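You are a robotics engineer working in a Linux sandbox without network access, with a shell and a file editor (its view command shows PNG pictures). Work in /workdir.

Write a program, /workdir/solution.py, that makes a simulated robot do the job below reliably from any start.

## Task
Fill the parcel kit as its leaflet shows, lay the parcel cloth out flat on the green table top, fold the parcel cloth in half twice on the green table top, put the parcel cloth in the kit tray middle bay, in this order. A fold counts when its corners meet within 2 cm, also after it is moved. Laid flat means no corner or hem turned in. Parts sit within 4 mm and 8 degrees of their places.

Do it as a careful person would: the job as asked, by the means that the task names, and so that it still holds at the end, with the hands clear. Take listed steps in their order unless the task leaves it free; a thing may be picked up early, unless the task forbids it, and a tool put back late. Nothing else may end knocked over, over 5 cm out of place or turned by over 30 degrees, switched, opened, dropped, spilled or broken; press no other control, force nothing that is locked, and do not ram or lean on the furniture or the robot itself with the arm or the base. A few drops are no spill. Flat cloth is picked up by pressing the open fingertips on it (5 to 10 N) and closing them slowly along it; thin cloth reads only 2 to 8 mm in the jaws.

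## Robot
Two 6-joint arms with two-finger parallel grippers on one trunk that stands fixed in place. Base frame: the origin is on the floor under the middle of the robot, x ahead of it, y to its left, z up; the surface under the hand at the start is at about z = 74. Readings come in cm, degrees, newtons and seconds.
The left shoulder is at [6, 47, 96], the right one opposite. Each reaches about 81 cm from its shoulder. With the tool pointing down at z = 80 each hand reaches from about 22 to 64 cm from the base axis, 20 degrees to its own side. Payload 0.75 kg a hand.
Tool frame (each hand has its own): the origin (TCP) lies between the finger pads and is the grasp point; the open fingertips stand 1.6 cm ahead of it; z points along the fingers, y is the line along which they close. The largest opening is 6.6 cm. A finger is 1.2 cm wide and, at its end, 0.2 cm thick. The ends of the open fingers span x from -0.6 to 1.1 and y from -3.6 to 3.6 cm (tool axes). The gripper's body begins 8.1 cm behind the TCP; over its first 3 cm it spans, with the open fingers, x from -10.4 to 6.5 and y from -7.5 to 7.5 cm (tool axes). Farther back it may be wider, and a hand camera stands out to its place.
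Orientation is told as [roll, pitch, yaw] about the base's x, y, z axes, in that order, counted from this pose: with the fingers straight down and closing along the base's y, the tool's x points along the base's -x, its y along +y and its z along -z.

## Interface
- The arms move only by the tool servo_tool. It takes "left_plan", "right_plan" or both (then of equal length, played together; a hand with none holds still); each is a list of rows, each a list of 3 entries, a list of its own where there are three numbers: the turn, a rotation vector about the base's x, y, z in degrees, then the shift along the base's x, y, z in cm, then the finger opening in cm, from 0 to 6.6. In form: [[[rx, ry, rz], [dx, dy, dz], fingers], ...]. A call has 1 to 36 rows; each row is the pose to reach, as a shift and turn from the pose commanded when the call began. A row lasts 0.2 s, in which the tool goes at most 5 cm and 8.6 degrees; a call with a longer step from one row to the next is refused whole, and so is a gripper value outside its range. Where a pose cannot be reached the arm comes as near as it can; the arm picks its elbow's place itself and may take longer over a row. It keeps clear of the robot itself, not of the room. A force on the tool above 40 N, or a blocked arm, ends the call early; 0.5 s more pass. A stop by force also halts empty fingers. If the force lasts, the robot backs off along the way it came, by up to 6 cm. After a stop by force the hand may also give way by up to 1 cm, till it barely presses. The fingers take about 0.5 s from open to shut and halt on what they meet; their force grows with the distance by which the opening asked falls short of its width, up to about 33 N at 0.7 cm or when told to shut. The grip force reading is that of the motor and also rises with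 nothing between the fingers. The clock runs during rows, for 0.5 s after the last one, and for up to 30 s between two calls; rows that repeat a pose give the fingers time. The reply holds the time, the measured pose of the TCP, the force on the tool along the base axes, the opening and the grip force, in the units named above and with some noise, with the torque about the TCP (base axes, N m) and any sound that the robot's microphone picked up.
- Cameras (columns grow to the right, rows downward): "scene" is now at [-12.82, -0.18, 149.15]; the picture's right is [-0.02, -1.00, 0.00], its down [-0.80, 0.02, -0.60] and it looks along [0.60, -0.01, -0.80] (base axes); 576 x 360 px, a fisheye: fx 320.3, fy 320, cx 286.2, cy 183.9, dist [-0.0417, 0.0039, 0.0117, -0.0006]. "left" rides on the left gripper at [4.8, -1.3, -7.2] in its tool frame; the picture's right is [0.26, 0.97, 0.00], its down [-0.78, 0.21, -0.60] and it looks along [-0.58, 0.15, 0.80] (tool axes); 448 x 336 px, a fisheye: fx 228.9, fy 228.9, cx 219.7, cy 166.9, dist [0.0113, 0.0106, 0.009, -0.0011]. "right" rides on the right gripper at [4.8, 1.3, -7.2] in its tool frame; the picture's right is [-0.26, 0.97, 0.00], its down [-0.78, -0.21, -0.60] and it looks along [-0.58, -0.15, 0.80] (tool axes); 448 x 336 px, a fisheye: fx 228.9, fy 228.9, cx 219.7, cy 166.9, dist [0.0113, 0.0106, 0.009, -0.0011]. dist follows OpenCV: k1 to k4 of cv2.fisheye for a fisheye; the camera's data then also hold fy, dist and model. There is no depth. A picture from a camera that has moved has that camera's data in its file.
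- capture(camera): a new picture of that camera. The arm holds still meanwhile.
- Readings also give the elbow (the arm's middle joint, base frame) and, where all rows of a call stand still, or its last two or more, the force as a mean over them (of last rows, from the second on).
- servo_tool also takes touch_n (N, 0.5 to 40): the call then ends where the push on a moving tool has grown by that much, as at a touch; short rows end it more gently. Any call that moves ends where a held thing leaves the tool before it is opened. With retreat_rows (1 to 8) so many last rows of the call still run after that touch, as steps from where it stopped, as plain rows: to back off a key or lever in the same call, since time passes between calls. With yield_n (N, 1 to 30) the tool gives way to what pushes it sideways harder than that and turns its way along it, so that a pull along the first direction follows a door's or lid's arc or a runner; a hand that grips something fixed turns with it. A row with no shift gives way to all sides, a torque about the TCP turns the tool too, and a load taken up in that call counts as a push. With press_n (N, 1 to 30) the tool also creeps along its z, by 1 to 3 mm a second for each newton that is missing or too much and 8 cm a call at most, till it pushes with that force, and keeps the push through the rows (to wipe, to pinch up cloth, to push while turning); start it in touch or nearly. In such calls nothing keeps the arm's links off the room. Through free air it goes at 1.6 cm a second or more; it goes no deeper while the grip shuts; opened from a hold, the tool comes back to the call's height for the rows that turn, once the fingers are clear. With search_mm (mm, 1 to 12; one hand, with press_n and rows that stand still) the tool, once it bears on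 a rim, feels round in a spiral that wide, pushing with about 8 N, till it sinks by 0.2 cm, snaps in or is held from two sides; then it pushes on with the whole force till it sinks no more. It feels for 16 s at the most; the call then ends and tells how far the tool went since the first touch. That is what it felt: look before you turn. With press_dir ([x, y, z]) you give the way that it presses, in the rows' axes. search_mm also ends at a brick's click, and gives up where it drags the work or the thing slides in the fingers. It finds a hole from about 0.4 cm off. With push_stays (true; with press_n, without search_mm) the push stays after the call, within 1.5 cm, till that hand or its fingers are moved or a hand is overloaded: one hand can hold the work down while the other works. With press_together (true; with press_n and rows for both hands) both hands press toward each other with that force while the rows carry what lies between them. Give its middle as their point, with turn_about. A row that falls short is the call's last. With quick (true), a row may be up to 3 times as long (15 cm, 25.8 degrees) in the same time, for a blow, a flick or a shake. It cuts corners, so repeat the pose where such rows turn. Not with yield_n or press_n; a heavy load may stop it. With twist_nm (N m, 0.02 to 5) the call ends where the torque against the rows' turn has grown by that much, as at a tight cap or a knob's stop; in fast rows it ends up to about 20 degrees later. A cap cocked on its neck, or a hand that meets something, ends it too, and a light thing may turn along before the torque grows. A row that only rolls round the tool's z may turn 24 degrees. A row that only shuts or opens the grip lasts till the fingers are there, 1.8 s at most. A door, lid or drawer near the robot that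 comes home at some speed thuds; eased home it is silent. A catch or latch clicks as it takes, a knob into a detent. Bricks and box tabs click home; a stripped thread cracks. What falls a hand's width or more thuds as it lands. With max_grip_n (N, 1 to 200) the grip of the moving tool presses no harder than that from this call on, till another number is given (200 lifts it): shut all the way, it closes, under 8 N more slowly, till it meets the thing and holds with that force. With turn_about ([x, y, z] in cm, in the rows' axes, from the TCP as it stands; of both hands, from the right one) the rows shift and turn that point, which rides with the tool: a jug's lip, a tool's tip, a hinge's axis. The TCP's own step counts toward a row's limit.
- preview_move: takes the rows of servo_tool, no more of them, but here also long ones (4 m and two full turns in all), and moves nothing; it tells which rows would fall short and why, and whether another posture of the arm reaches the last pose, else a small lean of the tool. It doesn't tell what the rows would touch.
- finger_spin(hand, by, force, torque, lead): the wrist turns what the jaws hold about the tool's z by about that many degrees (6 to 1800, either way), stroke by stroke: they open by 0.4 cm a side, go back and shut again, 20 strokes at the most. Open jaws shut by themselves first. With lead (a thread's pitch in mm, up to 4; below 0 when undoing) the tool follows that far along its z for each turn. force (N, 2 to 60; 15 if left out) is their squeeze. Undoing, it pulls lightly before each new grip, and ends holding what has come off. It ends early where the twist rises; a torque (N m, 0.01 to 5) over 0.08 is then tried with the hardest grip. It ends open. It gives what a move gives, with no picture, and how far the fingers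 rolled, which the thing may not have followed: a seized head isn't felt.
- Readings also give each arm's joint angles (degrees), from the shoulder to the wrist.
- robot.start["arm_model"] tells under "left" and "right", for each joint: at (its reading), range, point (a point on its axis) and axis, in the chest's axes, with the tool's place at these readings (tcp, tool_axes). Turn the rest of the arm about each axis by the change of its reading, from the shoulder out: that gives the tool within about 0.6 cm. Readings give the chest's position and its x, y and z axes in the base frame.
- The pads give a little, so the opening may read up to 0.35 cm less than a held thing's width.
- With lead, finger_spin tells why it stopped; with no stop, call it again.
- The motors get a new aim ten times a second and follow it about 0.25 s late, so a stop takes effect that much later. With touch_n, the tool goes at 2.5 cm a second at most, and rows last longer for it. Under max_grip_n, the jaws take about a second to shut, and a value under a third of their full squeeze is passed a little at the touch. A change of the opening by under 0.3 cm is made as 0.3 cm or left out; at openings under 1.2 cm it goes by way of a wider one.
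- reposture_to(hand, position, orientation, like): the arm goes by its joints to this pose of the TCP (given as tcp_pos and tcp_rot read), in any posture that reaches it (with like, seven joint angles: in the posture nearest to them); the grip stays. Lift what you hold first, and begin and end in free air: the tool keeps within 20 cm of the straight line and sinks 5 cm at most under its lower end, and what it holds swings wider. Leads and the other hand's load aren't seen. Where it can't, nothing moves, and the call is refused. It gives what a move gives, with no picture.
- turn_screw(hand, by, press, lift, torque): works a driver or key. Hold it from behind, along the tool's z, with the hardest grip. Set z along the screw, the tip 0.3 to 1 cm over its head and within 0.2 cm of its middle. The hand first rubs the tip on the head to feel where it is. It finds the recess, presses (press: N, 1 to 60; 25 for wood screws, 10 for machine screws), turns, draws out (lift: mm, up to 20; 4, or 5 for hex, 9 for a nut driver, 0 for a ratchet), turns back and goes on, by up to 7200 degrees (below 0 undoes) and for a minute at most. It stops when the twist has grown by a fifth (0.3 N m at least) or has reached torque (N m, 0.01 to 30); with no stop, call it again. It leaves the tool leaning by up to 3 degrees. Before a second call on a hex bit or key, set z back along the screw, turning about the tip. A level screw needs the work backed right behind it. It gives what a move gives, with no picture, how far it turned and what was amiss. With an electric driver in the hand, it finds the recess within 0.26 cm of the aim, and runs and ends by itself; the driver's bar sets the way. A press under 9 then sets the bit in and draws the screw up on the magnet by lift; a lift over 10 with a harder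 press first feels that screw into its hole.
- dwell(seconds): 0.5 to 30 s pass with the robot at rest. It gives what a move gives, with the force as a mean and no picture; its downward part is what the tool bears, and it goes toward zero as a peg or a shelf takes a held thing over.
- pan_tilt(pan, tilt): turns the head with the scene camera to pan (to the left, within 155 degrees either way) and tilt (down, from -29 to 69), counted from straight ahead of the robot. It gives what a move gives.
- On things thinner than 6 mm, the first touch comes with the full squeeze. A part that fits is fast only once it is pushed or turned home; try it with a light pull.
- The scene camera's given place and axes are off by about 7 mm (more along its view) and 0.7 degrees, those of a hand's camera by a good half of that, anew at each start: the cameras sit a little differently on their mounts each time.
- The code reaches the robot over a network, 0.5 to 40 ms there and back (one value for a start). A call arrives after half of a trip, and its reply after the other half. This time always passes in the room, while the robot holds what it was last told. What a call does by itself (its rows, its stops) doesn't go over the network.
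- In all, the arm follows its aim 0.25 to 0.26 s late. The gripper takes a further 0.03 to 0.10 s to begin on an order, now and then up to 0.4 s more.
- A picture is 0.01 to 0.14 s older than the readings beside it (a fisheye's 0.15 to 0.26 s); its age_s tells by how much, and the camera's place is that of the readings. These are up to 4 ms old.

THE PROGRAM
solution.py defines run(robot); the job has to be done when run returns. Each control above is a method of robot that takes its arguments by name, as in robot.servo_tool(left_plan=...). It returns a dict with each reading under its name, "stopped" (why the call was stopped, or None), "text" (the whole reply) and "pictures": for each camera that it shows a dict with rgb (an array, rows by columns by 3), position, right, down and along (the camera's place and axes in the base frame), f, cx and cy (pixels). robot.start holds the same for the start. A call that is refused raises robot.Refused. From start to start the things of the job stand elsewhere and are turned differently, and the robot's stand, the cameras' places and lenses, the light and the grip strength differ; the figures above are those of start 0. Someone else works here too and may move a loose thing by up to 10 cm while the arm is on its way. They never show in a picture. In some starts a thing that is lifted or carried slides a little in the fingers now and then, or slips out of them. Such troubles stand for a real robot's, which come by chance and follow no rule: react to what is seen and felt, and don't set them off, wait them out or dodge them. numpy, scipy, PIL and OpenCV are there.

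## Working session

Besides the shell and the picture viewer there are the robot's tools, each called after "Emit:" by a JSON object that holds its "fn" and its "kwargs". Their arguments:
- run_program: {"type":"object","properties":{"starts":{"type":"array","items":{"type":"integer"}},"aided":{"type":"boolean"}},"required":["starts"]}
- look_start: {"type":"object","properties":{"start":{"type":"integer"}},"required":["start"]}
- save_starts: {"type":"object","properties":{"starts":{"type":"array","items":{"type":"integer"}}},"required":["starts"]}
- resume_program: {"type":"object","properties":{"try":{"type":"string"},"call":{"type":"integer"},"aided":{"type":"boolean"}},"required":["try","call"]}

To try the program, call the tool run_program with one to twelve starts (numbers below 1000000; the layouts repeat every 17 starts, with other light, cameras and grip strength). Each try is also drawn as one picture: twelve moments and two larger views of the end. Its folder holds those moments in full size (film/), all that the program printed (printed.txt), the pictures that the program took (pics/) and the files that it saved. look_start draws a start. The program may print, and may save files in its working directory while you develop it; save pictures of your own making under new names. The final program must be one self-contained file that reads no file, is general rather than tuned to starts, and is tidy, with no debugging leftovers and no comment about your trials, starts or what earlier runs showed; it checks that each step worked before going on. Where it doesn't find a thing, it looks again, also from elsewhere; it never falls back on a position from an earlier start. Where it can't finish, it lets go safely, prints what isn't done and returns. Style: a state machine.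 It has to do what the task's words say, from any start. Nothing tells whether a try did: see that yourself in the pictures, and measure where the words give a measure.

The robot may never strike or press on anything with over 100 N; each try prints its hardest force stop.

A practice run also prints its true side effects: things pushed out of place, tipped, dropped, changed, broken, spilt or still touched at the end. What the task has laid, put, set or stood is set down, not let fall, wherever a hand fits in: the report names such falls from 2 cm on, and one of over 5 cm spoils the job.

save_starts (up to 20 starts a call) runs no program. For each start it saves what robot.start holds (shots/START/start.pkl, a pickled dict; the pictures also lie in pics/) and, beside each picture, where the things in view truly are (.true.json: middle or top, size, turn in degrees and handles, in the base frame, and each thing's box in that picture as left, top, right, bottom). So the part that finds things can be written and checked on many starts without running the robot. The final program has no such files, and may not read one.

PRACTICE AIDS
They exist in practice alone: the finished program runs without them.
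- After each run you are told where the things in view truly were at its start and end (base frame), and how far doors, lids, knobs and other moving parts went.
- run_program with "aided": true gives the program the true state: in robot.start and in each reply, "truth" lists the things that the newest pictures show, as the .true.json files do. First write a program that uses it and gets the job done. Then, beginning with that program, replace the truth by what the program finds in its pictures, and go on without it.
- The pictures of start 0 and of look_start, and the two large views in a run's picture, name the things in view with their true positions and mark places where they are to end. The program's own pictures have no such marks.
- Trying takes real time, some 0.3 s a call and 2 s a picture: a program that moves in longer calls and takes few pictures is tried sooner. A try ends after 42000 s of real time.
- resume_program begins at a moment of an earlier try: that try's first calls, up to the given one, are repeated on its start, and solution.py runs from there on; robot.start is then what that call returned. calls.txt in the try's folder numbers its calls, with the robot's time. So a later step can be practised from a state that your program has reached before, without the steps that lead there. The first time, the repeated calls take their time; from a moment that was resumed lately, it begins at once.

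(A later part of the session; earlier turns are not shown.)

```bash
cd /workdir; wc -l src/*.py; cat src/h_cloth.py | head -520
```

```text
   329 src/a_base.py
   571 src/b_vision.py
    58 src/c_calib.py
   316 src/d_rig.py
   288 src/e_find.py
   182 src/e_outline.py
   576 src/f_kit.py
   374 src/g_cloth.py
   668 src/h_cloth.py
   185 src/z_job.py
  3547 total
# ---------------------------------------------------------------- laying out, folding and stowing the cloth

class Cloth:
    """Spreads the cloth by its corners, folds it twice, and lays it in the tray.

    It is folded from far to near, then from right to left, so its four corners end at the near left.
    """

    SIZES = ((SHORT, LONG), (LONG, SHORT / 2), (LONG / 2, SHORT / 2 + 1))
    CURES = ("wipe", "turn over", "wipe", "wipe")
    DUTIES = ("the cloth is not laid flat", "its first fold is not made", "its second fold is not made",
              "it is not in the middle bay")

    def __init__(self, rig, finder):
        self.rig, self.finder = rig, finder
        self.hands = Hands(rig, finder.cloth)
        self.outline = self.expected = self.tail = self.hem = self.pinched = self.closed = self.doubted = None
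        self.spans, self.remedies, self.areas = [], [], []
        self.rounds = self.cures = self.lacking = self.folds = self.slides = self.stage = 0
        self.face, self.diagonal, self.slanted = 1, 1, False

    @property
    def board(self):
        """Where the leaflet begins, behind the place for the cloth."""
        return apply(self.finder.leaflet.T, [[0, -LEAFLET.WIDTH / 2, 0], [0, 8, 0]])[:, 0].min()

    @property
    def wall(self):
        """Where the tray begins, to the right of the place for the cloth."""
        return apply(self.finder.tray.T, TRAY.pieces()[0])[:, 1].max()

    @property
    def place(self):
        """Where the middle of the flat cloth is to lie."""
        front = self.finder.front
        near = np.clip(front + 0.45 * (self.board - front - SHORT), front + 0.4, max(23, front + 3))
        return on_table((near + SHORT / 2, max(9.3, self.wall + 26)))

    @property
    def margins(self):
        """How long, short, bowed and blunt the flat cloth may seem; once it is turned over, its hems stand up a little."""
        leeway, late = np.clip((len(self.remedies) - np.array((4, 14))) / 8, 0, 1)
        over, bow, blunt = (1.3, 1.2, 1.0) if self.face > 0 else (1.8, 1.8, 1.7)
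        return over, 1.3 + 0.7 * leeway, bow + 0.4 * leeway, blunt + 0.6 * late

    # ------------------------------------------------------------ looking

    def picture(self, arm=None):
        view = self.rig.picture(arm)
        for thing in (self.finder.leaflet, self.finder.tray):
            for piece in thing.shape.pieces():
                view.hide(apply(thing.T, piece), 2)
        dbg.view(self, view)  # DBG
        return view

    def seen(self, *views):
        return Outline(views, self.finder.front, right=min(-48, self.finder.tray.T[1, 3] - 14))

    def expect(self, middle, one, other):
        """Notes a rectangle as the place where the cloth should now be."""
        shares = mesh(*[np.linspace(-0.54, 0.54, 7)] * 2)
        points = (middle + shares[np.abs(shares).max(1) > 0.5] @ (one, other))[:, :2]
        self.expected = np.maximum(points, (self.finder.front + 0.8, -np.inf))

    def look(self):
        """Looks at the cloth from both sides, and again wherever its border was hidden."""
        rig, finder = self.rig, self.finder
        points, self.expected = self.expected, None
        for arm in rig.arms:
            arm.grip = OPEN
        if points is None:
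            rig.park(*rig.arms)
            finder.overview()
            points = self.seen(self.picture()).rim[::10]
        middle, views = points.mean(0), []
        wanted = {arm: points[np.sign(arm.shoulder[1]) * (points - middle)[:, 1] > -3] for arm in rig.arms}
        for distance in (36, 30, 38):
            goals = {arm: rig.viewpoint(arm, on_table((own.min(0) + own.max(0)) / 2), distance,
                                        pitches=(-15, -30, -45, 0), points=on_table(own)) for arm, own in wanted.items()}
            goals = {arm: T for arm, T in goals.items() if T is not None}
            crowded = len(goals) == 2 and apart(*(arm.balls(T, OPEN) for arm, T in goals.items())) < 4
            for group in [{arm: T} for arm, T in goals.items()] if crowded else [goals]:
                rig.go_all(({rig.other(arm): rig.other(arm).park for arm in group} if crowded else {}) | group)
                views += [self.picture(arm) for arm in group]
            views.append(self.picture())
            self.outline = self.seen(*views)
            hidden = self.outline.rim[~self.outline.sure]
            if len(hidden) < 12:
                break
            hidden = hidden[norm(hidden - hidden[len(hidden) // 2]) < 15]
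            wanted = {min(rig.arms, key=lambda arm: norm(arm.shoulder[:2] - hidden.mean(0))): hidden}
        finder.cloth.shape, finder.cloth.T = Heap(self.outline.chart, self.outline.mask), np.eye(4)
        dbg.outline(self, views[-1:] + views[:-1])  # DBG

    def approach(self, grabs, poses):
        """Brings the hands over their pinches, makes sure that the cloth still lies as it did, and gives their views.

        A raised hem may make it seem moved; that is taken to be so if the look after such a doubt found it in place.
        """
        self.hands.hover(grabs, poses)
        views = {arm: self.picture(arm) for arm in grabs}
        points, depths = on_table(self.outline.chart.xy[self.outline.mask], 0.15), self.outline.depths()[self.outline.mask]
        gone = Outline.STEP ** 2 * max((view.sees(points) & (depths > 0.3 + 0.055 * norm(points - view.eye))
                                        & (sample(view.covered(), view.pixel(points)) < 0.2)).sum() for view in views.values())
        log('gone', gone)  # DBG
        doubted, self.doubted = self.doubted, None
        if gone > 10 and (doubted is None or norm(doubted - self.outline.middle) > 1.5):
            self.doubted = self.outline.middle
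            raise Retry("the cloth has been moved")
        return views

    def locate(self, ear, reach, views):
        """Moves an ear's tip to where the first view that shows them has its outermost edges meet, if that is within reach."""
        for view in views:
            try:
                now = Outline([view], self.finder.front, ear.tip)
            except Retry:
                continue
            rim = (on_table(now.rim) - ear.tip) @ ear.axes.T
            near = rim[now.sure & (norm(rim - rim[rim.sum(1).argmin()]) < 4.5)]
            if len(near) > 20 and np.ptp(near, axis=0).min() > 1.5:
                tip = np.percentile(near, 10, axis=0)
                log('locate', view.arm and view.arm.name, ear.tip[:2], tip, len(near), norm(near - tip).min(), (ear.tip + tip @ ear.axes)[:2])  # DBG
                if norm(tip) < reach and norm(near - tip).min() < 1.8:
                    ear.tip = ear.tip + tip @ ear.axes
                    return tip @ ear.axes
        log('locate: not found', ear.tip[:2])  # DBG
        return np.zeros(3)

    def inspect(self):
        """Tells the step that the cloth is ready for."""
        self.look()
        margins = (self.margins, (2.4, 3.5, 2.5), (2.6, 3.5, 2.5))
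        fault = self.outline.fault(self.SIZES[self.folds], *margins[self.folds])
        fault = dbg.verdict(self, fault)  # DBG
        if not fault:
            self.stage = self.folds + 1
            return ("fold" if self.slanted else "slant", "fold over", "stow")[self.folds]
        print(f"the cloth is not {'folded well' if self.folds else 'flat'} yet: {fault}")
        self.folds = self.slides = self.stage = 0
        self.slanted = False
        self.remedies.append(self.remedy())
        return self.remedies[-1]

    def remedy(self):
        """The next step towards a flat cloth: it is pulled, or wiped, for as long as that gains something.

        What stays turned in is wiped out; where that fails it lies underneath, and the cloth is turned over.
        """
        self.areas.append(self.outline.area / LONG / SHORT)
        if not self.remedies:
            return "draw out"
        last, flaps = self.remedies[-1], self.flaps()
        row = len(list(itertools.takewhile(lambda step: step == last, self.remedies[::-1])))
        pulls, lacked, self.lacking = row * (last == "pull"), self.lacking, sum(flap.missing for flap in flaps)
        log('flaps', [(f.tip[:2], f.missing) for f in flaps])  # DBG
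        if flaps and (last == "turn over" or last == "wipe" and row < 4 and self.lacking < lacked - 0.5):
            return "wipe"
        cure, unwiped = self.CURES[self.cures % len(self.CURES)], last == "wipe" and row == 1 and self.lacking > 1.3
        if flaps and (pulls >= (2 if self.cures else 4) or cure == "turn over" and unwiped):
            self.cures += 1
            return cure
        area = self.areas[-1]
        gaining = pulls < 4 or area > max(self.areas[-4:-2], default=0) + 0.02
        log('frame', self.outline.frame(), area)  # DBG
        return "pull" if pulls < 7 and (area > 0.88 or gaining and area > 0.45 and self.outline.frame()[0] < 10) else "spread"

    # ------------------------------------------------------------ spreading

    def draw_out(self):
        """Drags the heap's near lobes apart and towards the robot, which bares the corners that lie in them."""
        hands, points = self.hands, self.outline.chart.xy[self.outline.mask]
        for kind, near, aside in itertools.product((Grab, Touch), (max(29, self.finder.front + 9), 34), (0, -4)):
            ends = on_table((near, max(5 + aside, self.wall + 24))) + np.outer((1, -1), 17 * Y)
            grabs = {}
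            for arm, outward, end in zip(self.rig.arms, (150, -127), ends):
                reach = points @ turn(2, outward)[:2, 0]
                start = on_table(points[reach > reach.max() - 3].mean(0))
                way = start + np.array([(0, 0, 0), (0.15, 0.35, 0), (0.35, 0.7, 0), (0.65, 0.92, 0), (1, 1, 0)]) * (end - start)
                grabs[arm] = kind.skid(way, heading(way - arm.shoulder) + 90, 1.8, 30)
            plan = hands.plan(grabs)
            log('draw way', [g.point[:2] for g in grabs.values()], ends[:, :2].tolist(), 0)  # DBG
            if plan:
                self.approach(grabs, plan[0])
                hands.drag(plan, 7)
                self.expect(ends.mean(0) + 11 * X, 28 * X, 38 * Y)
                return "inspect"
        return "spread"

    def taut(self, diagonal, indices, scores, middle, axes, inset):
        """The ways of two fingertips that stand so far inside opposite corners, and draw them to their places."""
        outline, starts, ends = self.outline, [], []
        for k in (diagonal, diagonal + 2):
            signs, corner = np.array(((-1, -1), (1, -1), (1, 1), (-1, 1))[k]), outline.rim[indices[k]]
            back = inset + 1.2 * (scores[k] < 0.2)
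            starts.append(outline.foothold(indices[k] + (-1) ** k * int(back / outline.STEP), inset))
            back = np.sqrt(max(norm(starts[-1][:2] - corner) ** 2 - inset ** 2, inset ** 2))
            ends.append(middle + signs * (np.array((LONG, SHORT)) * 0.518 - (back, inset)) @ axes)
        shares, (first, last) = np.linspace(0, 1, 4), ((a - b) / 2 for a, b in (starts, ends))
        halves = (turn(2, shares * wrap(heading(last) - heading(first))) @ unit(first)
                  * np.linspace(norm(first), norm(last), 4)[:, None])
        middles = np.linspace(np.mean(starts, 0), np.mean(ends, 0), 4)
        return sorted((middles + halves, middles - halves), key=lambda way: -way[:, 1].sum())

    def tauten(self, diagonal):
        """Presses the fingertips on two opposite corners and draws them apart; tells whether the hands could.

        That is along the given diagonal, or else along the shorter one.
        """
        hands, (_, indices, scores) = self.hands, self.outline.frame()
        tips = on_table(self.outline.rim[indices])
        yaw = heading((-1, 1, 1, -1) @ tips)
        axes = turn(2, yaw + np.clip(wrap(90 - yaw, 180), -40, 40)).T[:2]
        diagonal = norm(tips[:2] - tips[2:]).argmin() if diagonal is None else diagonal
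        for inset, aside in itertools.product((1.6, 2.6, 3.6), (0, -2.5, 2.5)):
            ways = dict(zip(self.rig.arms, self.taut(diagonal, indices, scores, self.place + aside * Y, axes, inset)))
            grabs = {arm: Touch.skid(way, np.full(4, heading(way.mean(0) - arm.shoulder) + 90), 0, 15)
                     for arm, way in ways.items()}
            plan = hands.plan(grabs)
            log('pull way', diagonal, inset, aside, [way[[0, -1], :2].tolist() for way in ways.values()], 0, plan and [list(plan[k].values()) for k in (0, -1)])  # DBG
            if plan:
                self.approach(grabs, plan[0])
                hands.drag(plan, 6)
                dbg.status('pulled')  # DBG
                self.tail, self.diagonal, self.slanted = None, diagonal, diagonal == 0
                self.expect(self.place + aside * Y, LONG * axes[0], SHORT * axes[1])
                return True
        return False

    def pull(self):
        """Draws the diagonals taut by turns."""
        if self.tauten(1 - self.diagonal if self.remedies[-2] in ("draw out", "pull") else None):
            return "inspect"
        self.remedies.append("spread")
        return "spread"

    def slant(self):
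        """Draws the flat cloth's first diagonal taut once more: that slants it by as much as the second fold takes back."""
        self.tauten(0)
        self.slanted = True
        return "inspect"

    def flaps(self):
        """What is turned in of a nearly flat cloth: parts of the hem by which it was turned over, or else its blunt corners."""
        outline, size, quad = self.outline, self.SIZES[0], self.outline.quad()
        if outline.fault(size, 2.2, 3 if self.hem is None else 5.5, 3.2):
            return []
        flaps = []
        if self.hem is not None:
            a, b = quad[np.argsort(quad @ self.hem)[:2]]
            along = unit(b - a)
            outward = unit(self.hem - (self.hem @ along) * along)
            for foot in a + np.outer((0.08, 0.92, 0.5), b - a):
                rim = on_table(outline.rim) - foot
                flaps.append(Flap(foot + SHORT * outward, -outward, SHORT - (rim @ outward)[abs(rim @ along) < 1].max(initial=0)))
        corners = map(Flap, quad, bisectors(quad), outline.chamfers(quad))
        return ([flap for flap in flaps if 1.6 < flap.missing < 7]
                or list(itertools.compress(corners, outline.bluntness(quad, size) > self.margins[3])))

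    def wipe(self):
        """Wipes outward over what lies turned in on the top side, stroke by stroke from behind its tip."""
        hands, quad = self.hands, self.outline.quad()
        for count, (tip, inward, missing) in enumerate(self.flaps()):
            depths = np.linspace(2.6 * missing + 1.5, 5.5, max(1, int(0.74 * missing + 0.7)))
            for off, arm in itertools.product((0, 20, -20, 40, -40), sorted(self.rig.arms, key=lambda arm: norm(arm.shoulder - tip))):
                along = turn(2, off) @ inward
                shoves = [Shove(Ear(tip + depth * inward + PLY * Z, along, np.cross(along, Z)), (-OPEN, 0), OPEN, -0.27)
                          for depth in depths]
                plan = hands.plan({arm: shoves[0]})
                log('wipe way', arm.name, off, tip[:2], missing, 0, plan and plan[0][arm], depths)  # DBG
                if plan:
                    (hands.hover if count else self.approach)({arm: shoves[0]}, plan[0])
                    dbg.quick(self, 'before wipe')  # DBG
                    hands.wipe(arm, shoves)
                    dbg.quick(self, 'ear wiped', arm)  # DBG
                    break
        self.expect(quad.mean(0), quad[1] - quad[0], quad[3] - quad[0])
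        return "inspect"

    def pairs(self):
        """Pairs of corners, the most promising first: those that look most like the ends of a long hem."""
        found, last = [], np.array(self.spans[-2:])
        short = 0.25 if self.spans and last[-1] < 32.5 else 1.0 if len(last) == 2 and (abs(last - 36) < 4).all() else 0.6
        for a, b in itertools.combinations(self.outline.corners()[:7], 2):
            share, angle = self.outline.between(a.point, b.point), abs(wrap(a.inward - b.inward))
            adjacent, long = expit(28 * (0.39 - share)), expit(60 * share - 0.06 * angle - 10)
            value = 0.1 + adjacent * (long + short * (1 - long))
            for corner in (a, b):
                value *= np.interp(corner.score, (0, 0.1, 0.2, 0.4, 0.55), (0.3, 0.45, 0.7, 1.1, 1.25))
                if self.tail is not None and (corner.point - self.outline.middle) @ self.tail > 4:
                    value *= 1.25
            if self.tail is not None and last[-1] >= 40:
                value *= 1 if sum(norm(self.pinched - corner.point).min() < 8 for corner in (a, b)) == 1 else 0.1
            if 17 < norm(b.point - a.point) < LONG + 2.5:
                found.append((value, a, b))
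        return sorted(found, key=lambda entry: -entry[0])

    @staticmethod
    def corner_grab(corner):
        return Grab(corner.point + 2.3 * turn(2, corner.inward)[:, 0], corner.inward + 90, 4.4,
                    slack=30 if corner.score > 0.2 else 45)

    def lift_plan(self, corners, face):
        """The grabs that bring two corners up side by side, and to which side the cloth will trail from them.

        With face -1 that is the other side, so the cloth turns over and the corners come to lie on it as dog-ears.
        """
        left, right = self.rig.arms
        grabs = {arm: self.corner_grab(corner) for arm, corner in corners.items()}
        line, middle = grabs[left].point - grabs[right].point, (grabs[left].point + grabs[right].point) / 2
        body = sum(c.score * turn(2, c.inward)[:, 0] for c in corners.values()) + 0.02 * (self.outline.middle - middle)
        sense, swivel = face * np.sign(np.cross(body, line)[2]), wrap(90 - heading(line))
        shares = np.array([0, 0.33, 0.66, 1])
        centres = middle + shares[:, None] * (on_table((36, 6)) - middle) + (7 + 25 * shares[:, None]) * Z
        for arm, side in ((left, 1), (right, -1)):
            spin = wrap(90 - 90 * sense * face - 45 * side * sense - corners[arm].inward - swivel)
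            spin = np.clip(spin, *np.array((-1, 1)) * (50 if face > 0 else 100))
            grabs[arm].stops = [*(centres + side * 0.46 * turn(2, shares * swivel) @ line),
                                on_table((35 - 12 * sense, 9 + 18 * side), 1)]
            grabs[arm].spins = np.r_[shares, 1] * (swivel + spin)
        return grabs, sense

    def choose(self, face):
        """The best pair of corners that the hands can take: grabs, plan and side; None if there is none."""
        left, right = self.rig.arms
        pairs, ease, options = self.pairs(), {}, []
        least = 0.18 if norm(self.outline.middle - on_table((36, 5))) > 13 else 0
        for value, a, b in pairs:
            for corners in ({left: a, right: b}, {left: b, right: a}):
                for key in corners.items():
                    if key not in ease:
                        ease[key] = self.hands.ease(key[0], self.corner_grab(key[1]))
                if unit(corners[left].point - corners[right].point)[1] > -0.45 and value > least * pairs[0][0]:
                    options.append((sum(ease[key] for key in corners.items()) / 6 - np.log(value), corners))
        for cost, corners in sorted(options, key=lambda entry: entry[0])[:6]:
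            if np.isfinite(cost):
                grabs, sense = self.lift_plan(corners, face)
                plan = self.hands.plan(grabs)
                log('pair', cost, 0, sense, [(a.name, c.point[:2], c.inward, c.score) for a, c in corners.items()])  # DBG
                if plan:
                    return grabs, plan, sense
        return None

    def hang(self, tips):
        """How far the cloth hangs down between the hands."""
        view, drops = self.picture(), np.arange(45, 15, -0.5)
        points = np.linspace(*tips, 15)[:, None] - drops[:, None] * Z
        covered = (sample(view.covered(), view.pixel(points)) * view.sees(points)).mean(0) > 0.25
        log('hang', drops[covered.argmax()], covered.any())  # DBG
        return np.clip(drops[covered.argmax()] - 1 if covered.any() else SHORT - 3, 24, LONG - 3)

    def spread(self, face=1):
        """Lifts two corners, stretches the cloth between them and lays it down trailing; with face -1, turned over."""
        hands = self.hands
        self.rounds += 1
        choice = self.choose(face)
        if not choice or self.rounds % 8 == 0:
            return "fetch"
        grabs, plan, sense = choice
        self.approach(grabs, plan[0])
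        hands.take(grabs, plan[0])
        self.finder.cloth.T = None
        hands.carry(plan[1:-1], 2.5)
        self.lay_out(hands.stretch(plan[-2]), sense, 3.0 * (face < 0 and sense < 0))
        self.face, self.hem = self.face * face, -self.tail if face < 0 else None
        return "inspect"

    def lay_out(self, span, sense, nearer):
        """Lays down the cloth that hangs between the hands, trailing along x with this sense, so much nearer than as a rule."""
        rig, hands, front = self.rig, self.hands, self.finder.front
        sides = dict(zip(rig.arms, (Y, -Y)))
        length = SHORT - 3 if span < 40 else 23.0
        if span <= 32.5:
            hands.carry(hands.onward({arm: [on_table((35, 4), 44) + span / 2 * side] for arm, side in sides.items()}), 2.5)
            length = self.hang([apply(arm.tcp, PAD) for arm in rig.arms])
        depth = min(length + 3, SHORT)
        least = front + (1.3 if front < 20 else 2.5)
        near = np.clip(self.board - SHORT - 4.4, least, max(23, least)) + (SHORT - depth) / 2 - nearer
        drag = np.clip(self.board - 0.5 - near - depth if sense > 0 else near - 17.8, 2.0, 5)
        for smoothing, back, aside in itertools.product((True, False), (0, 1.5, 3.5), (0, -2.5, 3)):
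            middle = on_table((near + depth / 2, max(9.3 if span > 32.5 else 6, self.wall + 8 + span / 2) + aside))
            end = middle - sense * (depth / 2 - 3 - back) * X
            way = trailing(end, sense * X, length, drag, length + 3 - depth)
            way = way if smoothing else np.vstack([way, end + 0.8 * Z])
            landings = {arm: Grab(end + span / 2 * side, upright_yaw(arm.tcp) + 90, 4.6, slack=30)
                        for arm, side in sides.items() if smoothing}
            plan = hands.onward({arm: [*(way + span / 2 * side), *([landings[arm]] if smoothing else [])]
                                 for arm, side in sides.items()})
            if plan:
                break
        log('lay', span, sense, near, length, smoothing, back, aside, plan and list(plan[-1].values()))  # DBG
        if landings:
            hands.lay(landings, plan)
        else:
            hands.carry(plan)
            hands.release(rig.arms)
        self.tail, self.pinched = sense * X, end + np.outer((0.5, -0.5), span * Y)
        self.spans.append(span)
        self.expect(middle, X * depth, Y * max(span + 6, 34))

    def fetch(self):
        """Brings the cloth within reach of both hands, or shakes it up, by taking it with one."""
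        hands, options = self.hands, []
        middle, shake = self.outline.middle, self.rounds % 8 == 0
        for corner, arm in itertools.product(self.outline.corners()[:7], self.rig.arms):
            grab = self.corner_grab(corner)
            lead = unit(on_table((36, 3)) - middle)
            end = on_table((36, 3), 1) + 9 * lead
            grab.stops = [grab.point + 6 * Z, *([on_table((33, 3 - 8 * arm.sign), 44)] * shake), end + 6 * Z, end]
            grab.spins = np.zeros(len(grab.stops))
            options.append((hands.ease(arm, grab) / 3 - 3 * unit(corner.point - middle) @ lead - corner.score, arm, grab))
        for _, arm, grab in sorted(options, key=lambda entry: entry[0])[:6]:
            plan = hands.plan({arm: grab})
            if plan:
                log('fetch', arm.name, grab.point, grab.stops[-1])  # DBG
                self.approach({arm: grab}, plan[0])
                hands.take({arm: grab}, plan[0])
                self.finder.cloth.T = self.tail = None
                hands.carry(plan[1:], 2.5)
                hands.release([arm])
                return "inspect"
        raise Retry("no hand reaches the cloth")

    def put_down(self):
        """After a mishap: lowers what the hands still hold onto the middle of the table, and frees them."""
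        rig, hands = self.rig, self.hands
        arms, self.expected = hands.holding, None
        for arm in rig.arms:
            if arm not in arms:
                rig.fingers({arm: max(arm.width, 3.0)})
                rig.rise(arm)
        if len(arms) == 1:
            rig.park(rig.other(arms[0]))
        tips = np.array([apply(arm.tcp, PAD) for arm in arms])
        if arms and (tips[:, 2].max() > TABLE + 4 or tips[:, 1].max() < self.wall):
            middle, height = tips.mean(0), tips[:, 2].max() - TABLE
            offsets = (tips - middle) * (1, 1, 0)
            offsets *= 15 / max(15, norm(offsets[0]))
            lifts = [on_table(middle, 36), on_table((38, 2), 36)] * int(middle[1] < self.wall + 5)
            for x, y in ((29, 6), (33, 9), (27, 0), (36, 3)):
                way = np.array((lifts or [on_table((42, y), min(height, 36))])
                               + [on_table((x + 7, y), min(height, 36) / 2 + 1), on_table((x, y), 1)])
                plan = hands.onward({arm: way + offset for arm, offset in zip(arms, offsets)})
                if plan:
                    hands.carry(plan)
                    break
            self.tail = None
        if arms:
            hands.release(arms)

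    # ------------------------------------------------------------ folding

    def crease_grabs(self, ends, way, lift):
        """The grabs that lift the cloth by the crease between its ends, and take the crease's middle along a way."""
        ends = ends + np.outer((0.3, -0.35) if self.face > 0 else (0, 0.15), np.cross(unit(ends[0] - ends[1]), Z))
        across, grabs = unit(ends[0] - ends[1]), {}
        swivel, half = wrap(90 - heading(across)), norm(ends[0] - ends[1]) / 2 - 2.6
        for arm, sense in zip(self.rig.arms, (1, -1)):
            grab = grabs[arm] = Grab(ends.mean(0) + sense * half * across, heading(across) + 90, 4.5)
            middle = ends.mean(0) + lift * Z
            grab.stops = np.vstack([middle + sense * half * across, (middle + way[0]) / 2 + sense * half * turn(2, swivel / 2) @ across,
                                    way + sense * half * Y])
            grab.spins, grab.force = swivel * np.r_[0, 0.5, np.ones(len(way))], 6.5
        return grabs

    def fold(self):
        """Pinches the cloth at both ends of the crease, lifts it so that it hangs double, and lays it down trailing."""
        hands, quad, hang = self.hands, self.outline.quad(), SHORT / 2 - 2.2
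        middles = (quad + np.roll(quad, -1, 0)) / 2
        ends = max((middles[::2], middles[1::2]), key=lambda ends: norm(ends[0] - ends[1]))
        for x, y in itertools.product((0, 1.5, -1.5), (13.5, 11.5)):
            tips = on_table((max(29.5, self.finder.front + 6.5) + x, y))
            grabs = self.crease_grabs(ends[np.argsort(-ends[:, 1])], grazing(tips, hang, tips[0] - 20.5), hang + 5.5)
            plan = hands.plan(grabs)
            log('fold way', ends[:, :2].round(1).tolist(), tips[:2], 0)  # DBG
            if plan:
                break
        else:
            print("the hands do not reach the crease")
            self.remedies.append("pull" if self.remedies[-2:] != ["pull"] * 2 else "spread")
            return self.remedies[-1]
        self.approach(grabs, plan[0])
        dbg.status('before fold')  # DBG
        hands.take(grabs, plan[0])
        dbg.quick(self, 'f-taken')  # DBG
        self.finder.cloth.T = self.tail = None
        hands.carry(plan[1:4], 2.0)
        self.rig.call("dwell", seconds=0.5)
        dbg.quick(self, 'f-hanging')  # DBG
        hands.carry(plan[4:6], 1.5)
        dbg.quick(self, 'f-grazed')  # DBG
        hands.carry(plan[6:], 1.5)
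        dbg.quick(self, 'f-landed')  # DBG
        hands.loosen(grabs, 3.0, 0.1 * Z, 2.5 * (X + Z))
        dbg.quick(self, 'f-released')  # DBG
        self.expect(tips + SHORT / 4 * X, SHORT / 2 * X, LONG * Y)
        self.folds = 1
        return "inspect"

    def fold_over(self):
        """Lifts the strip's right end with both hands, draws its left end near, and turns the one over onto the other."""
        rig, hands, quad = self.rig, self.hands, self.outline.quad()
        start, end = (row[np.argsort(row[:, 0])] for row in np.split(quad[np.argsort(quad[:, 1])], 2))
        along = unit(end[1] - start[1])
        across = np.cross(along, Z)
        ears = {rig.left: Ear(start[0], along, across), rig.right: Ear(start[1], along, -across)}
        grabs = {rig.left: Shove(ears[rig.left], (-0.6, 2.2), 4.4, 2 * PLY, (0.29, OPEN)),
                 rig.right: Shove(ears[rig.right], (-0.6, 1.4), 4.4, 2 * PLY)}
        arc = np.array([(-22.5, 22), (-18.5, 19), (-9, 13), (-3, 5.5), (0, 1.5)]) @ (along, Z)
        for y in max(5, self.wall + 24.5) + np.array([0, 1.5, -1.5]):
            move = (y - start[0, 1] - 3.8) * along
            way = np.vstack([3 * along + 6 * Z, move + arc])
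            for grab in grabs.values():
                grab.stops, grab.spins = grab.point + grab.draw + way, np.zeros(len(way))
            plan = hands.plan(grabs)
            log('fold over way', start[:, :2].round(1).tolist(), y, 0, plan and list(plan[0].values()))  # DBG
            if plan:
                break
        else:
            print("the hands do not reach the end of the folded cloth")
```

```bash
cd /workdir; sed -n 520,668p src/h_cloth.py; cat src/z_job.py
```

```text
            print("the hands do not reach the end of the folded cloth")
            self.folds = 0
            return "spread"
        views = self.approach(grabs, plan[0])
        poses = {arm: shifted(T, self.locate(ears[arm], 2.5, [views[arm]])) for arm, T in plan[0].items()}
        dbg.quick(self, 'before')  # DBG
        hands.take(grabs, poses)
        dbg.quick(self, 'taken', rig.left)  # DBG
        self.finder.cloth.T = None
        pads = {arm: on_table(apply(arm.tcp, PAD)) for arm in grabs}
        tail = Ear(start[0] + move + 6 * along, -along, across)
        length = np.clip((pads[rig.left] - ears[rig.left].tip) @ along, 3.2, 3.9)

        def onto_tail(stops):
            shift = tail.tip - ears[rig.left].tip - 0.1 * across - (2 * length + 0.3) * along
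            return hands.onward({arm: pad + shift + stops for arm, pad in pads.items()})

        hands.carry(hands.onward({arm: pad + way[:2] for arm, pad in pads.items()}) or plan[1:3], 2.2)
        self.locate(tail, 7, (self.picture(arm) for arm in (None, rig.left)))
        dbg.quick(self, 'drawn', None, tail.tip); log('ear', length, pads[rig.left] - ears[rig.left].tip)  # DBG
        hands.carry(onto_tail(arc[1:-1] + 0.3 * along) or plan[3:-1], 2.2)
        self.locate(tail, 4, [self.picture(rig.left)])
        dbg.quick(self, 'aim', None, tail.tip)  # DBG
        hands.carry(onto_tail(np.outer((3, 1.5), Z)) or plan[-1:], 1.0)
        self.expect(tail.tip - LONG / 4 * along + SHORT / 4 * across, LONG / 2 * along, SHORT / 2 * across)
        self.folds, self.closed = 2, -along
        hands.loosen(grabs, 2.4, 1.2 * along, along + 3 * Z)
        dbg.quick(self, 'folded', rig.left)  # DBG
        rig.slide(rig.right, shifted(rig.right.tcp, 4 * Z - 14 * Y))
        hands.wipe(rig.left, [Shove(Ear(tail.tip + 4 * PLY * Z, -along, across), (-0.35, margin), OPEN, -0.23)
                              for margin in (norm(start[1] - start[0]) - 1.9, 1.9)])
        dbg.quick(self, 'wiped')  # DBG
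        return "inspect"

    # ------------------------------------------------------------ stowing

    def packet(self):
        """The packet's corners, the middle of its closed edge, and the direction in which that edge faces."""
        quad = self.outline.quad()
        middles = (quad + np.roll(quad, -1, 0)) / 2
        k = (unit(middles - quad.mean(0)) @ self.closed).argmax()
        self.closed = unit(middles[k] - middles[k - 2])
        return quad, middles[k], self.closed

    def bay(self):
        """The middle of the tray on the table, and the direction along its bays towards the robot."""
        T = self.finder.tray.T
        return on_table(pos(T)), -np.sign(T[0, 0]) * T[:3, 0]

    def lane(self, quad, goal, swivel):
        """The places of the packet's middle, and its turns, on a smooth way to the goal between tray and leaflet."""
        tray, leaflet, middle = self.finder.tray, self.finder.leaflet, quad.mean(0)
        rim = np.vstack(np.linspace(quad, np.roll(quad, 1, 0), 9)) - middle
        gate = (apply(tray.T, TRAY.half) + apply(leaflet.T, -LEAFLET.WIDTH / 2 * Y)) / 2
        marks = np.array([middle, *[gate, on_table((goal[0], self.wall))] * int(middle[1] > self.wall), goal])
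        arcs = np.r_[0, np.cumsum(norm(np.diff(marks[:, :2], axis=0)))]
        shares = np.linspace(0, 1, 3 + 2 * int(arcs[-1] / 8))
        way = np.array([*(np.interp(shares * arcs[-1], arcs, marks[:, k]) for k in (0, 1)), swivel * shares]).T

        def misfit(inner):
            way[1:-1] = inner.reshape(-1, 3)
            swept, steps = apply(pose(on_table(way, 1), turn(2, way[:, 2])), rim), np.diff(way, axis=0) * (1, 1, 0.2)
            gaps = np.minimum(box_distance(apply(inv(tray.T), swept)[..., :2], TRAY.half[:2]), leaflet.distance(swept))
            return np.r_[0.4 * steps.ravel(), np.diff(steps, axis=0).ravel(), np.maximum(3.5 - gaps, 0).ravel()]

        misfit(least_squares(misfit, way[1:-1].flatten(), max_nfev=30).x)
        gap = 3.5 - misfit(way[1:-1].copy())[6 * len(way) - 9:].max()  # DBG
        dbg.V['gap'] = gap  # DBG
        return on_table(way[::2]), way[::2, 2]

    def slide(self):
        """Slides the packet round the tray to behind its far wall, turning its closed edge towards the middle bay."""
        hands, arm = self.hands, self.rig.right
        (quad, edge, closed), (centre, inward) = self.packet(), self.bay()
        middle, swivel = quad.mean(0), wrap(heading(inward) - heading(closed))
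        goal = centre - (16.4 + norm(edge - middle)) * inward
        way, spins = self.lane(quad, goal, swivel)
        grab = Grab.skid(way + turn(2, spins) @ (2.2 * np.cross(Z, closed)), heading(closed) + 90 + spins, 6.0)
        plan = hands.plan({arm: grab})
        log('slide way', middle[:2], swivel, 'gap', dbg.V['gap'], np.c_[way[:, :2], spins].round(0).tolist(), 0)  # DBG
        if not plan:
            raise Retry("the right hand cannot slide the packet")
        self.approach({arm: grab}, plan[0])
        dbg.quick(self, 'before slide')  # DBG
        hands.drag(plan, 7)
        dbg.quick(self, 'slid')  # DBG
        self.closed, self.slides = inward, self.slides + 1
        self.expect(goal, LONG / 2 * inward, SHORT / 2 * np.cross(Z, inward))
        return "inspect"

    def stow(self):
        """Pinches the packet's closed edge, and tows it over the far wall into the middle bay."""
        rig, hands, finder, arm = self.rig, self.hands, self.finder, self.rig.right
        finder.follow(finder.tray, rig.picture())
        (quad, edge, closed), (centre, inward) = self.packet(), self.bay()
        side, swivel = np.cross(Z, inward), wrap(heading(inward) - heading(closed))
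        beyond, aside = (centre - edge) @ inward, (quad.mean(0) - centre) @ side
        log('packet', beyond, aside, swivel)  # DBG
        if abs(beyond - 17.4) > 2.2 + self.slides / 4 or max(abs(aside), abs(swivel) / 7) > 1 + self.slides / 2:
            return "slide"
        grab = Shove(Ear(edge, -closed, np.cross(Z, closed)), (-0.9, 0), 5.0, 2.8 * PLY)
        grab.rises = ((0.55, 0.8), (0.6, 1.3))
        way = np.array([(-16.4, 9.5), (-12.4, 12.7), (-6.4, 13.5), (-1.4, 11), (2.3, 7.5), (5.4, 4), (7.3, 1.7)]) @ (inward, Z)
        grab.stops = np.vstack([grab.point + grab.draw + 1.5 * inward + 6 * Z, centre + way])
        grab.spins = swivel * np.r_[0, np.ones(len(way))]
        plan = hands.plan({arm: grab})
        log('stow way', edge[:2], 0, plan and [plan[0][arm], plan[-1][arm]])  # DBG
        if not plan:
            raise Retry("the right hand cannot tow the packet into the tray")
        self.approach({arm: grab}, plan[0])
        dbg.quick(self, 's-before')  # DBG
        hands.take({arm: grab}, plan[0])
        dbg.quick(self, 's-taken', arm)  # DBG
        finder.cloth.T = None
        hands.carry(plan[1:], 1.5)
        dbg.quick(self, 's-landed', arm)  # DBG
        hands.loosen([arm], 3.0, 1.2 * inward + 0.3 * Z, 3.5 * Z)
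        dbg.quick(self, 's-opened')  # DBG
        return "square"

    def square(self):
        """Nudges the packet's hems against the bay's far wall."""
        hands, arm, (centre, inward) = self.hands, self.rig.right, self.bay()
        way = np.linspace((-4.6, 3), (-7.5, 3), 3) @ (inward, np.cross(inward, Z))
        grab = Grab.skid(centre + (3 + TRAY.FLOOR + 4 * PLY) * Z + way, np.full(len(way), heading(inward)), 1.5, 15)
        plan = hands.onward({arm: [grab, *grab.stops]})
        log('jog', plan and [p[arm] for p in plan], 'far wall', centre - 12.3 * inward)  # DBG
        if plan:
            self.rig.glide({arm: [shifted(plan[0][arm], 3.5 * Z)]}, 1.5, openings={arm: grab.opening})
            hands.drag(plan, 6)
            dbg.quick(self, 'b-jogged', arm)  # DBG
        return "check"

    def check(self):
        """Looks whether the packet lies in the middle bay."""
        rig, tray = self.rig, self.finder.tray
        floor = apply(tray.T, mesh(np.linspace(-7, 7, 15), np.linspace(-5, 5, 11), [TRAY.FLOOR + 1]))
        walls = apply(tray.T, TRAY.lines[np.abs(TRAY.lines[:, 1]) < 10, :3])
        rig.right.grip = OPEN
        goal = rig.viewpoint(rig.right, pos(tray.T), 28, pitches=(-30, -15, -45, 0), points=walls)
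        if goal is not None:
            rig.go(rig.right, goal)
        view = rig.picture(rig.right)
        filled = (sample(view.share("cloth", "white", "tinted"), view.pixel(floor)) > 0.5)[view.sees(floor)]
        log('check', filled.sum(), len(filled)); dbg.view(self, view, 'check'); dbg.quick(self, 'stowed')  # DBG
        if filled.sum() < 0.4 * len(filled) + 1:
            raise Retry("the packet is not in the middle bay")
        self.stage = len(self.DUTIES)
        return "finish"
# ---------------------------------------------------------------- the job

class Job:
    """The state machine. Each state gives the name of the next one.

    It gives up after so many states without progress, or after so many seconds of real time.
    """

    PATIENCE = {"kit": 20, "cloth": 46}
    SECONDS = 9700

    def __init__(self, robot):
        self.rig = Rig(robot)
        self.finder = Finder(self.rig)
        self.kit = Kit(self.rig, self.finder)
        self.cloth = Cloth(self.rig, self.finder)
        self.calibrated = False
        self.views = []

    @property
    def carrier(self):
        return next((arm for arm in self.rig.arms[::-1] if arm.load), None)

    @property
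    def progress(self):
        return sum(slot.thing is not None for slot in self.kit.slots) + self.cloth.stage

    def wake(self):
        rig = self.rig
        rig.call("pan_tilt", pan=-3, tilt=52)
        rig.must({arm: arm.line(arm.tcp, pose(pos(arm.tcp) * (0, 1, 0) + (28, 0, 106), DOWN)) for arm in rig.arms})
        rig.park(*rig.arms)
        return "calibrate"

    def calibrate(self):
        self.finder.overview()
        snap('scene', self.finder.scene)  # DBG
        self.views = self.finder.calibrate()
        self.calibrated = True
        return "survey"

    def survey(self):
        self.finder.look_around(self.views)
        for t in self.finder.parts: log(t.shape.name, t.T, dbg.truth(t) if t.T is not None else '')  # DBG
        self.views = []
        return "take"

    def take(self):
        return self.kit.take() if self.kit.slot else "inspect"

    def pass_on(self):
        self.kit.pass_block()
        return "seat"

    def set_down(self):
        self.kit.set_down(self.carrier)
        return "take"

    def seat(self):
        self.kit.seat()
        return "take"

    def inspect(self):
        return self.cloth.inspect()

    def draw_out(self):
        return self.cloth.draw_out()

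    def spread(self):
        return self.cloth.spread()

    def pull(self):
        return self.cloth.pull()

    def slant(self):
        return self.cloth.slant()

    def turn_over(self):
        return self.cloth.spread(-1)

    def wipe(self):
        return self.cloth.wipe()

    def fetch(self):
        return self.cloth.fetch()

    def fold(self):
        return self.cloth.fold()

    def fold_over(self):
        return self.cloth.fold_over()

    def slide(self):
        return self.cloth.slide()

    def stow(self):
        return self.cloth.stow()

    def square(self):
        return self.cloth.square()

    def check(self):
        return self.cloth.check()

    def regain(self):
        """Lays down whatever of the cloth the hands still hold."""
        self.cloth.put_down()
        return "inspect"

    def recover(self):
        """Frees the hands, looks at everything anew, and goes back to the step that is due."""
        rig, finder, kit = self.rig, self.finder, self.kit
        for arm in rig.arms[::-1]:
            if arm.load and not holds(arm, arm.load.shape):
                if rig.other(arm).load is None:
                    arm.load.T = arm.tcp @ arm.held
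                    finder.lose(arm.load)
                arm.load = None
        if rig.left.load and rig.right.load:
            kit.let_go(rig.left, OPEN, 8)
        for arm in rig.arms:
            if not arm.load and arm.grip < 1:
                rig.fingers({arm: OPEN})
            rig.rise(arm)
        if not self.calibrated:
            rig.park(*rig.arms)
            return "calibrate"
        if not self.carrier:
            kit.check_slot()
        rig.park(*rig.arms)
        tray = finder.tray.T
        finder.refresh(finder.overview())
        snap('recover', finder.scene)  # DBG
        if not self.carrier:
            finder.look_around([finder.scene], (False, True))
            return "take"
        arm, thing = self.carrier, self.carrier.load
        moved = norm(pos(finder.tray.T) - pos(tray)) > 1
        crowded = kit.staging(arm, thing, arm.held, kit.free_spots(thing))[1] is None
        if thing.standing and thing.shape is kit.slot.shape and (moved or crowded):
            return "seat" if arm is rig.right else "pass on" if isinstance(thing.shape, Block) else "set down"
        return "set down"

    def give_up(self):
        """Puts down what the hands hold, and tells what is left to do."""
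        left = [f"the {slot.shape.name} is not in its place" for slot in self.kit.slots if not slot.thing]
        print("Not done:", "; ".join(left + list(Cloth.DUTIES[self.cloth.stage:])))
        for arm in self.rig.arms[::-1]:
            if arm.load:
                self.kit.abandon(arm)
        if not self.kit.slot:
            self.cloth.put_down()
        return "finish"

    def finish(self):
        for arm in self.rig.arms:
            self.rig.rise(arm)
        self.rig.park(*self.rig.arms)
        return "done"

    STATES = {"wake": wake, "calibrate": calibrate, "survey": survey, "take": take, "pass on": pass_on,
              "set down": set_down, "seat": seat, "recover": recover, "inspect": inspect, "draw out": draw_out,
              "pull": pull, "turn over": turn_over, "wipe": wipe, "spread": spread, "fetch": fetch,
              "slant": slant, "fold": fold, "fold over": fold_over, "slide": slide, "stow": stow, "square": square,
              "check": check, "regain": regain, "give up": give_up, "finish": finish}

    def run(self, state="wake"):
        best, idle, end = self.progress, 0, time.time() + self.SECONDS
        while state != "done":
            dbg.mark(self, state, globals())  # DBG
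            try:
                state = self.STATES[state](self)
            except Retry as problem:
                print(f"{state}: {problem}")
                log('RETRY', problem)  # DBG
                state = {"give up": "finish", "finish": "done"}.get(state, "recover" if self.kit.slot else "regain")
            best, idle = max(best, self.progress), 0 if self.progress > best else idle + 1
            tired = idle >= self.PATIENCE["kit" if self.kit.slot else "cloth"] or time.time() > end
            if tired and state not in ("square", "check", "give up", "finish", "done"):
                state = "give up"


def run(robot):
    if (again := dbg.resumed(robot, globals())): return again[0].run(again[1])  # DBG
    Job(robot).run()
```

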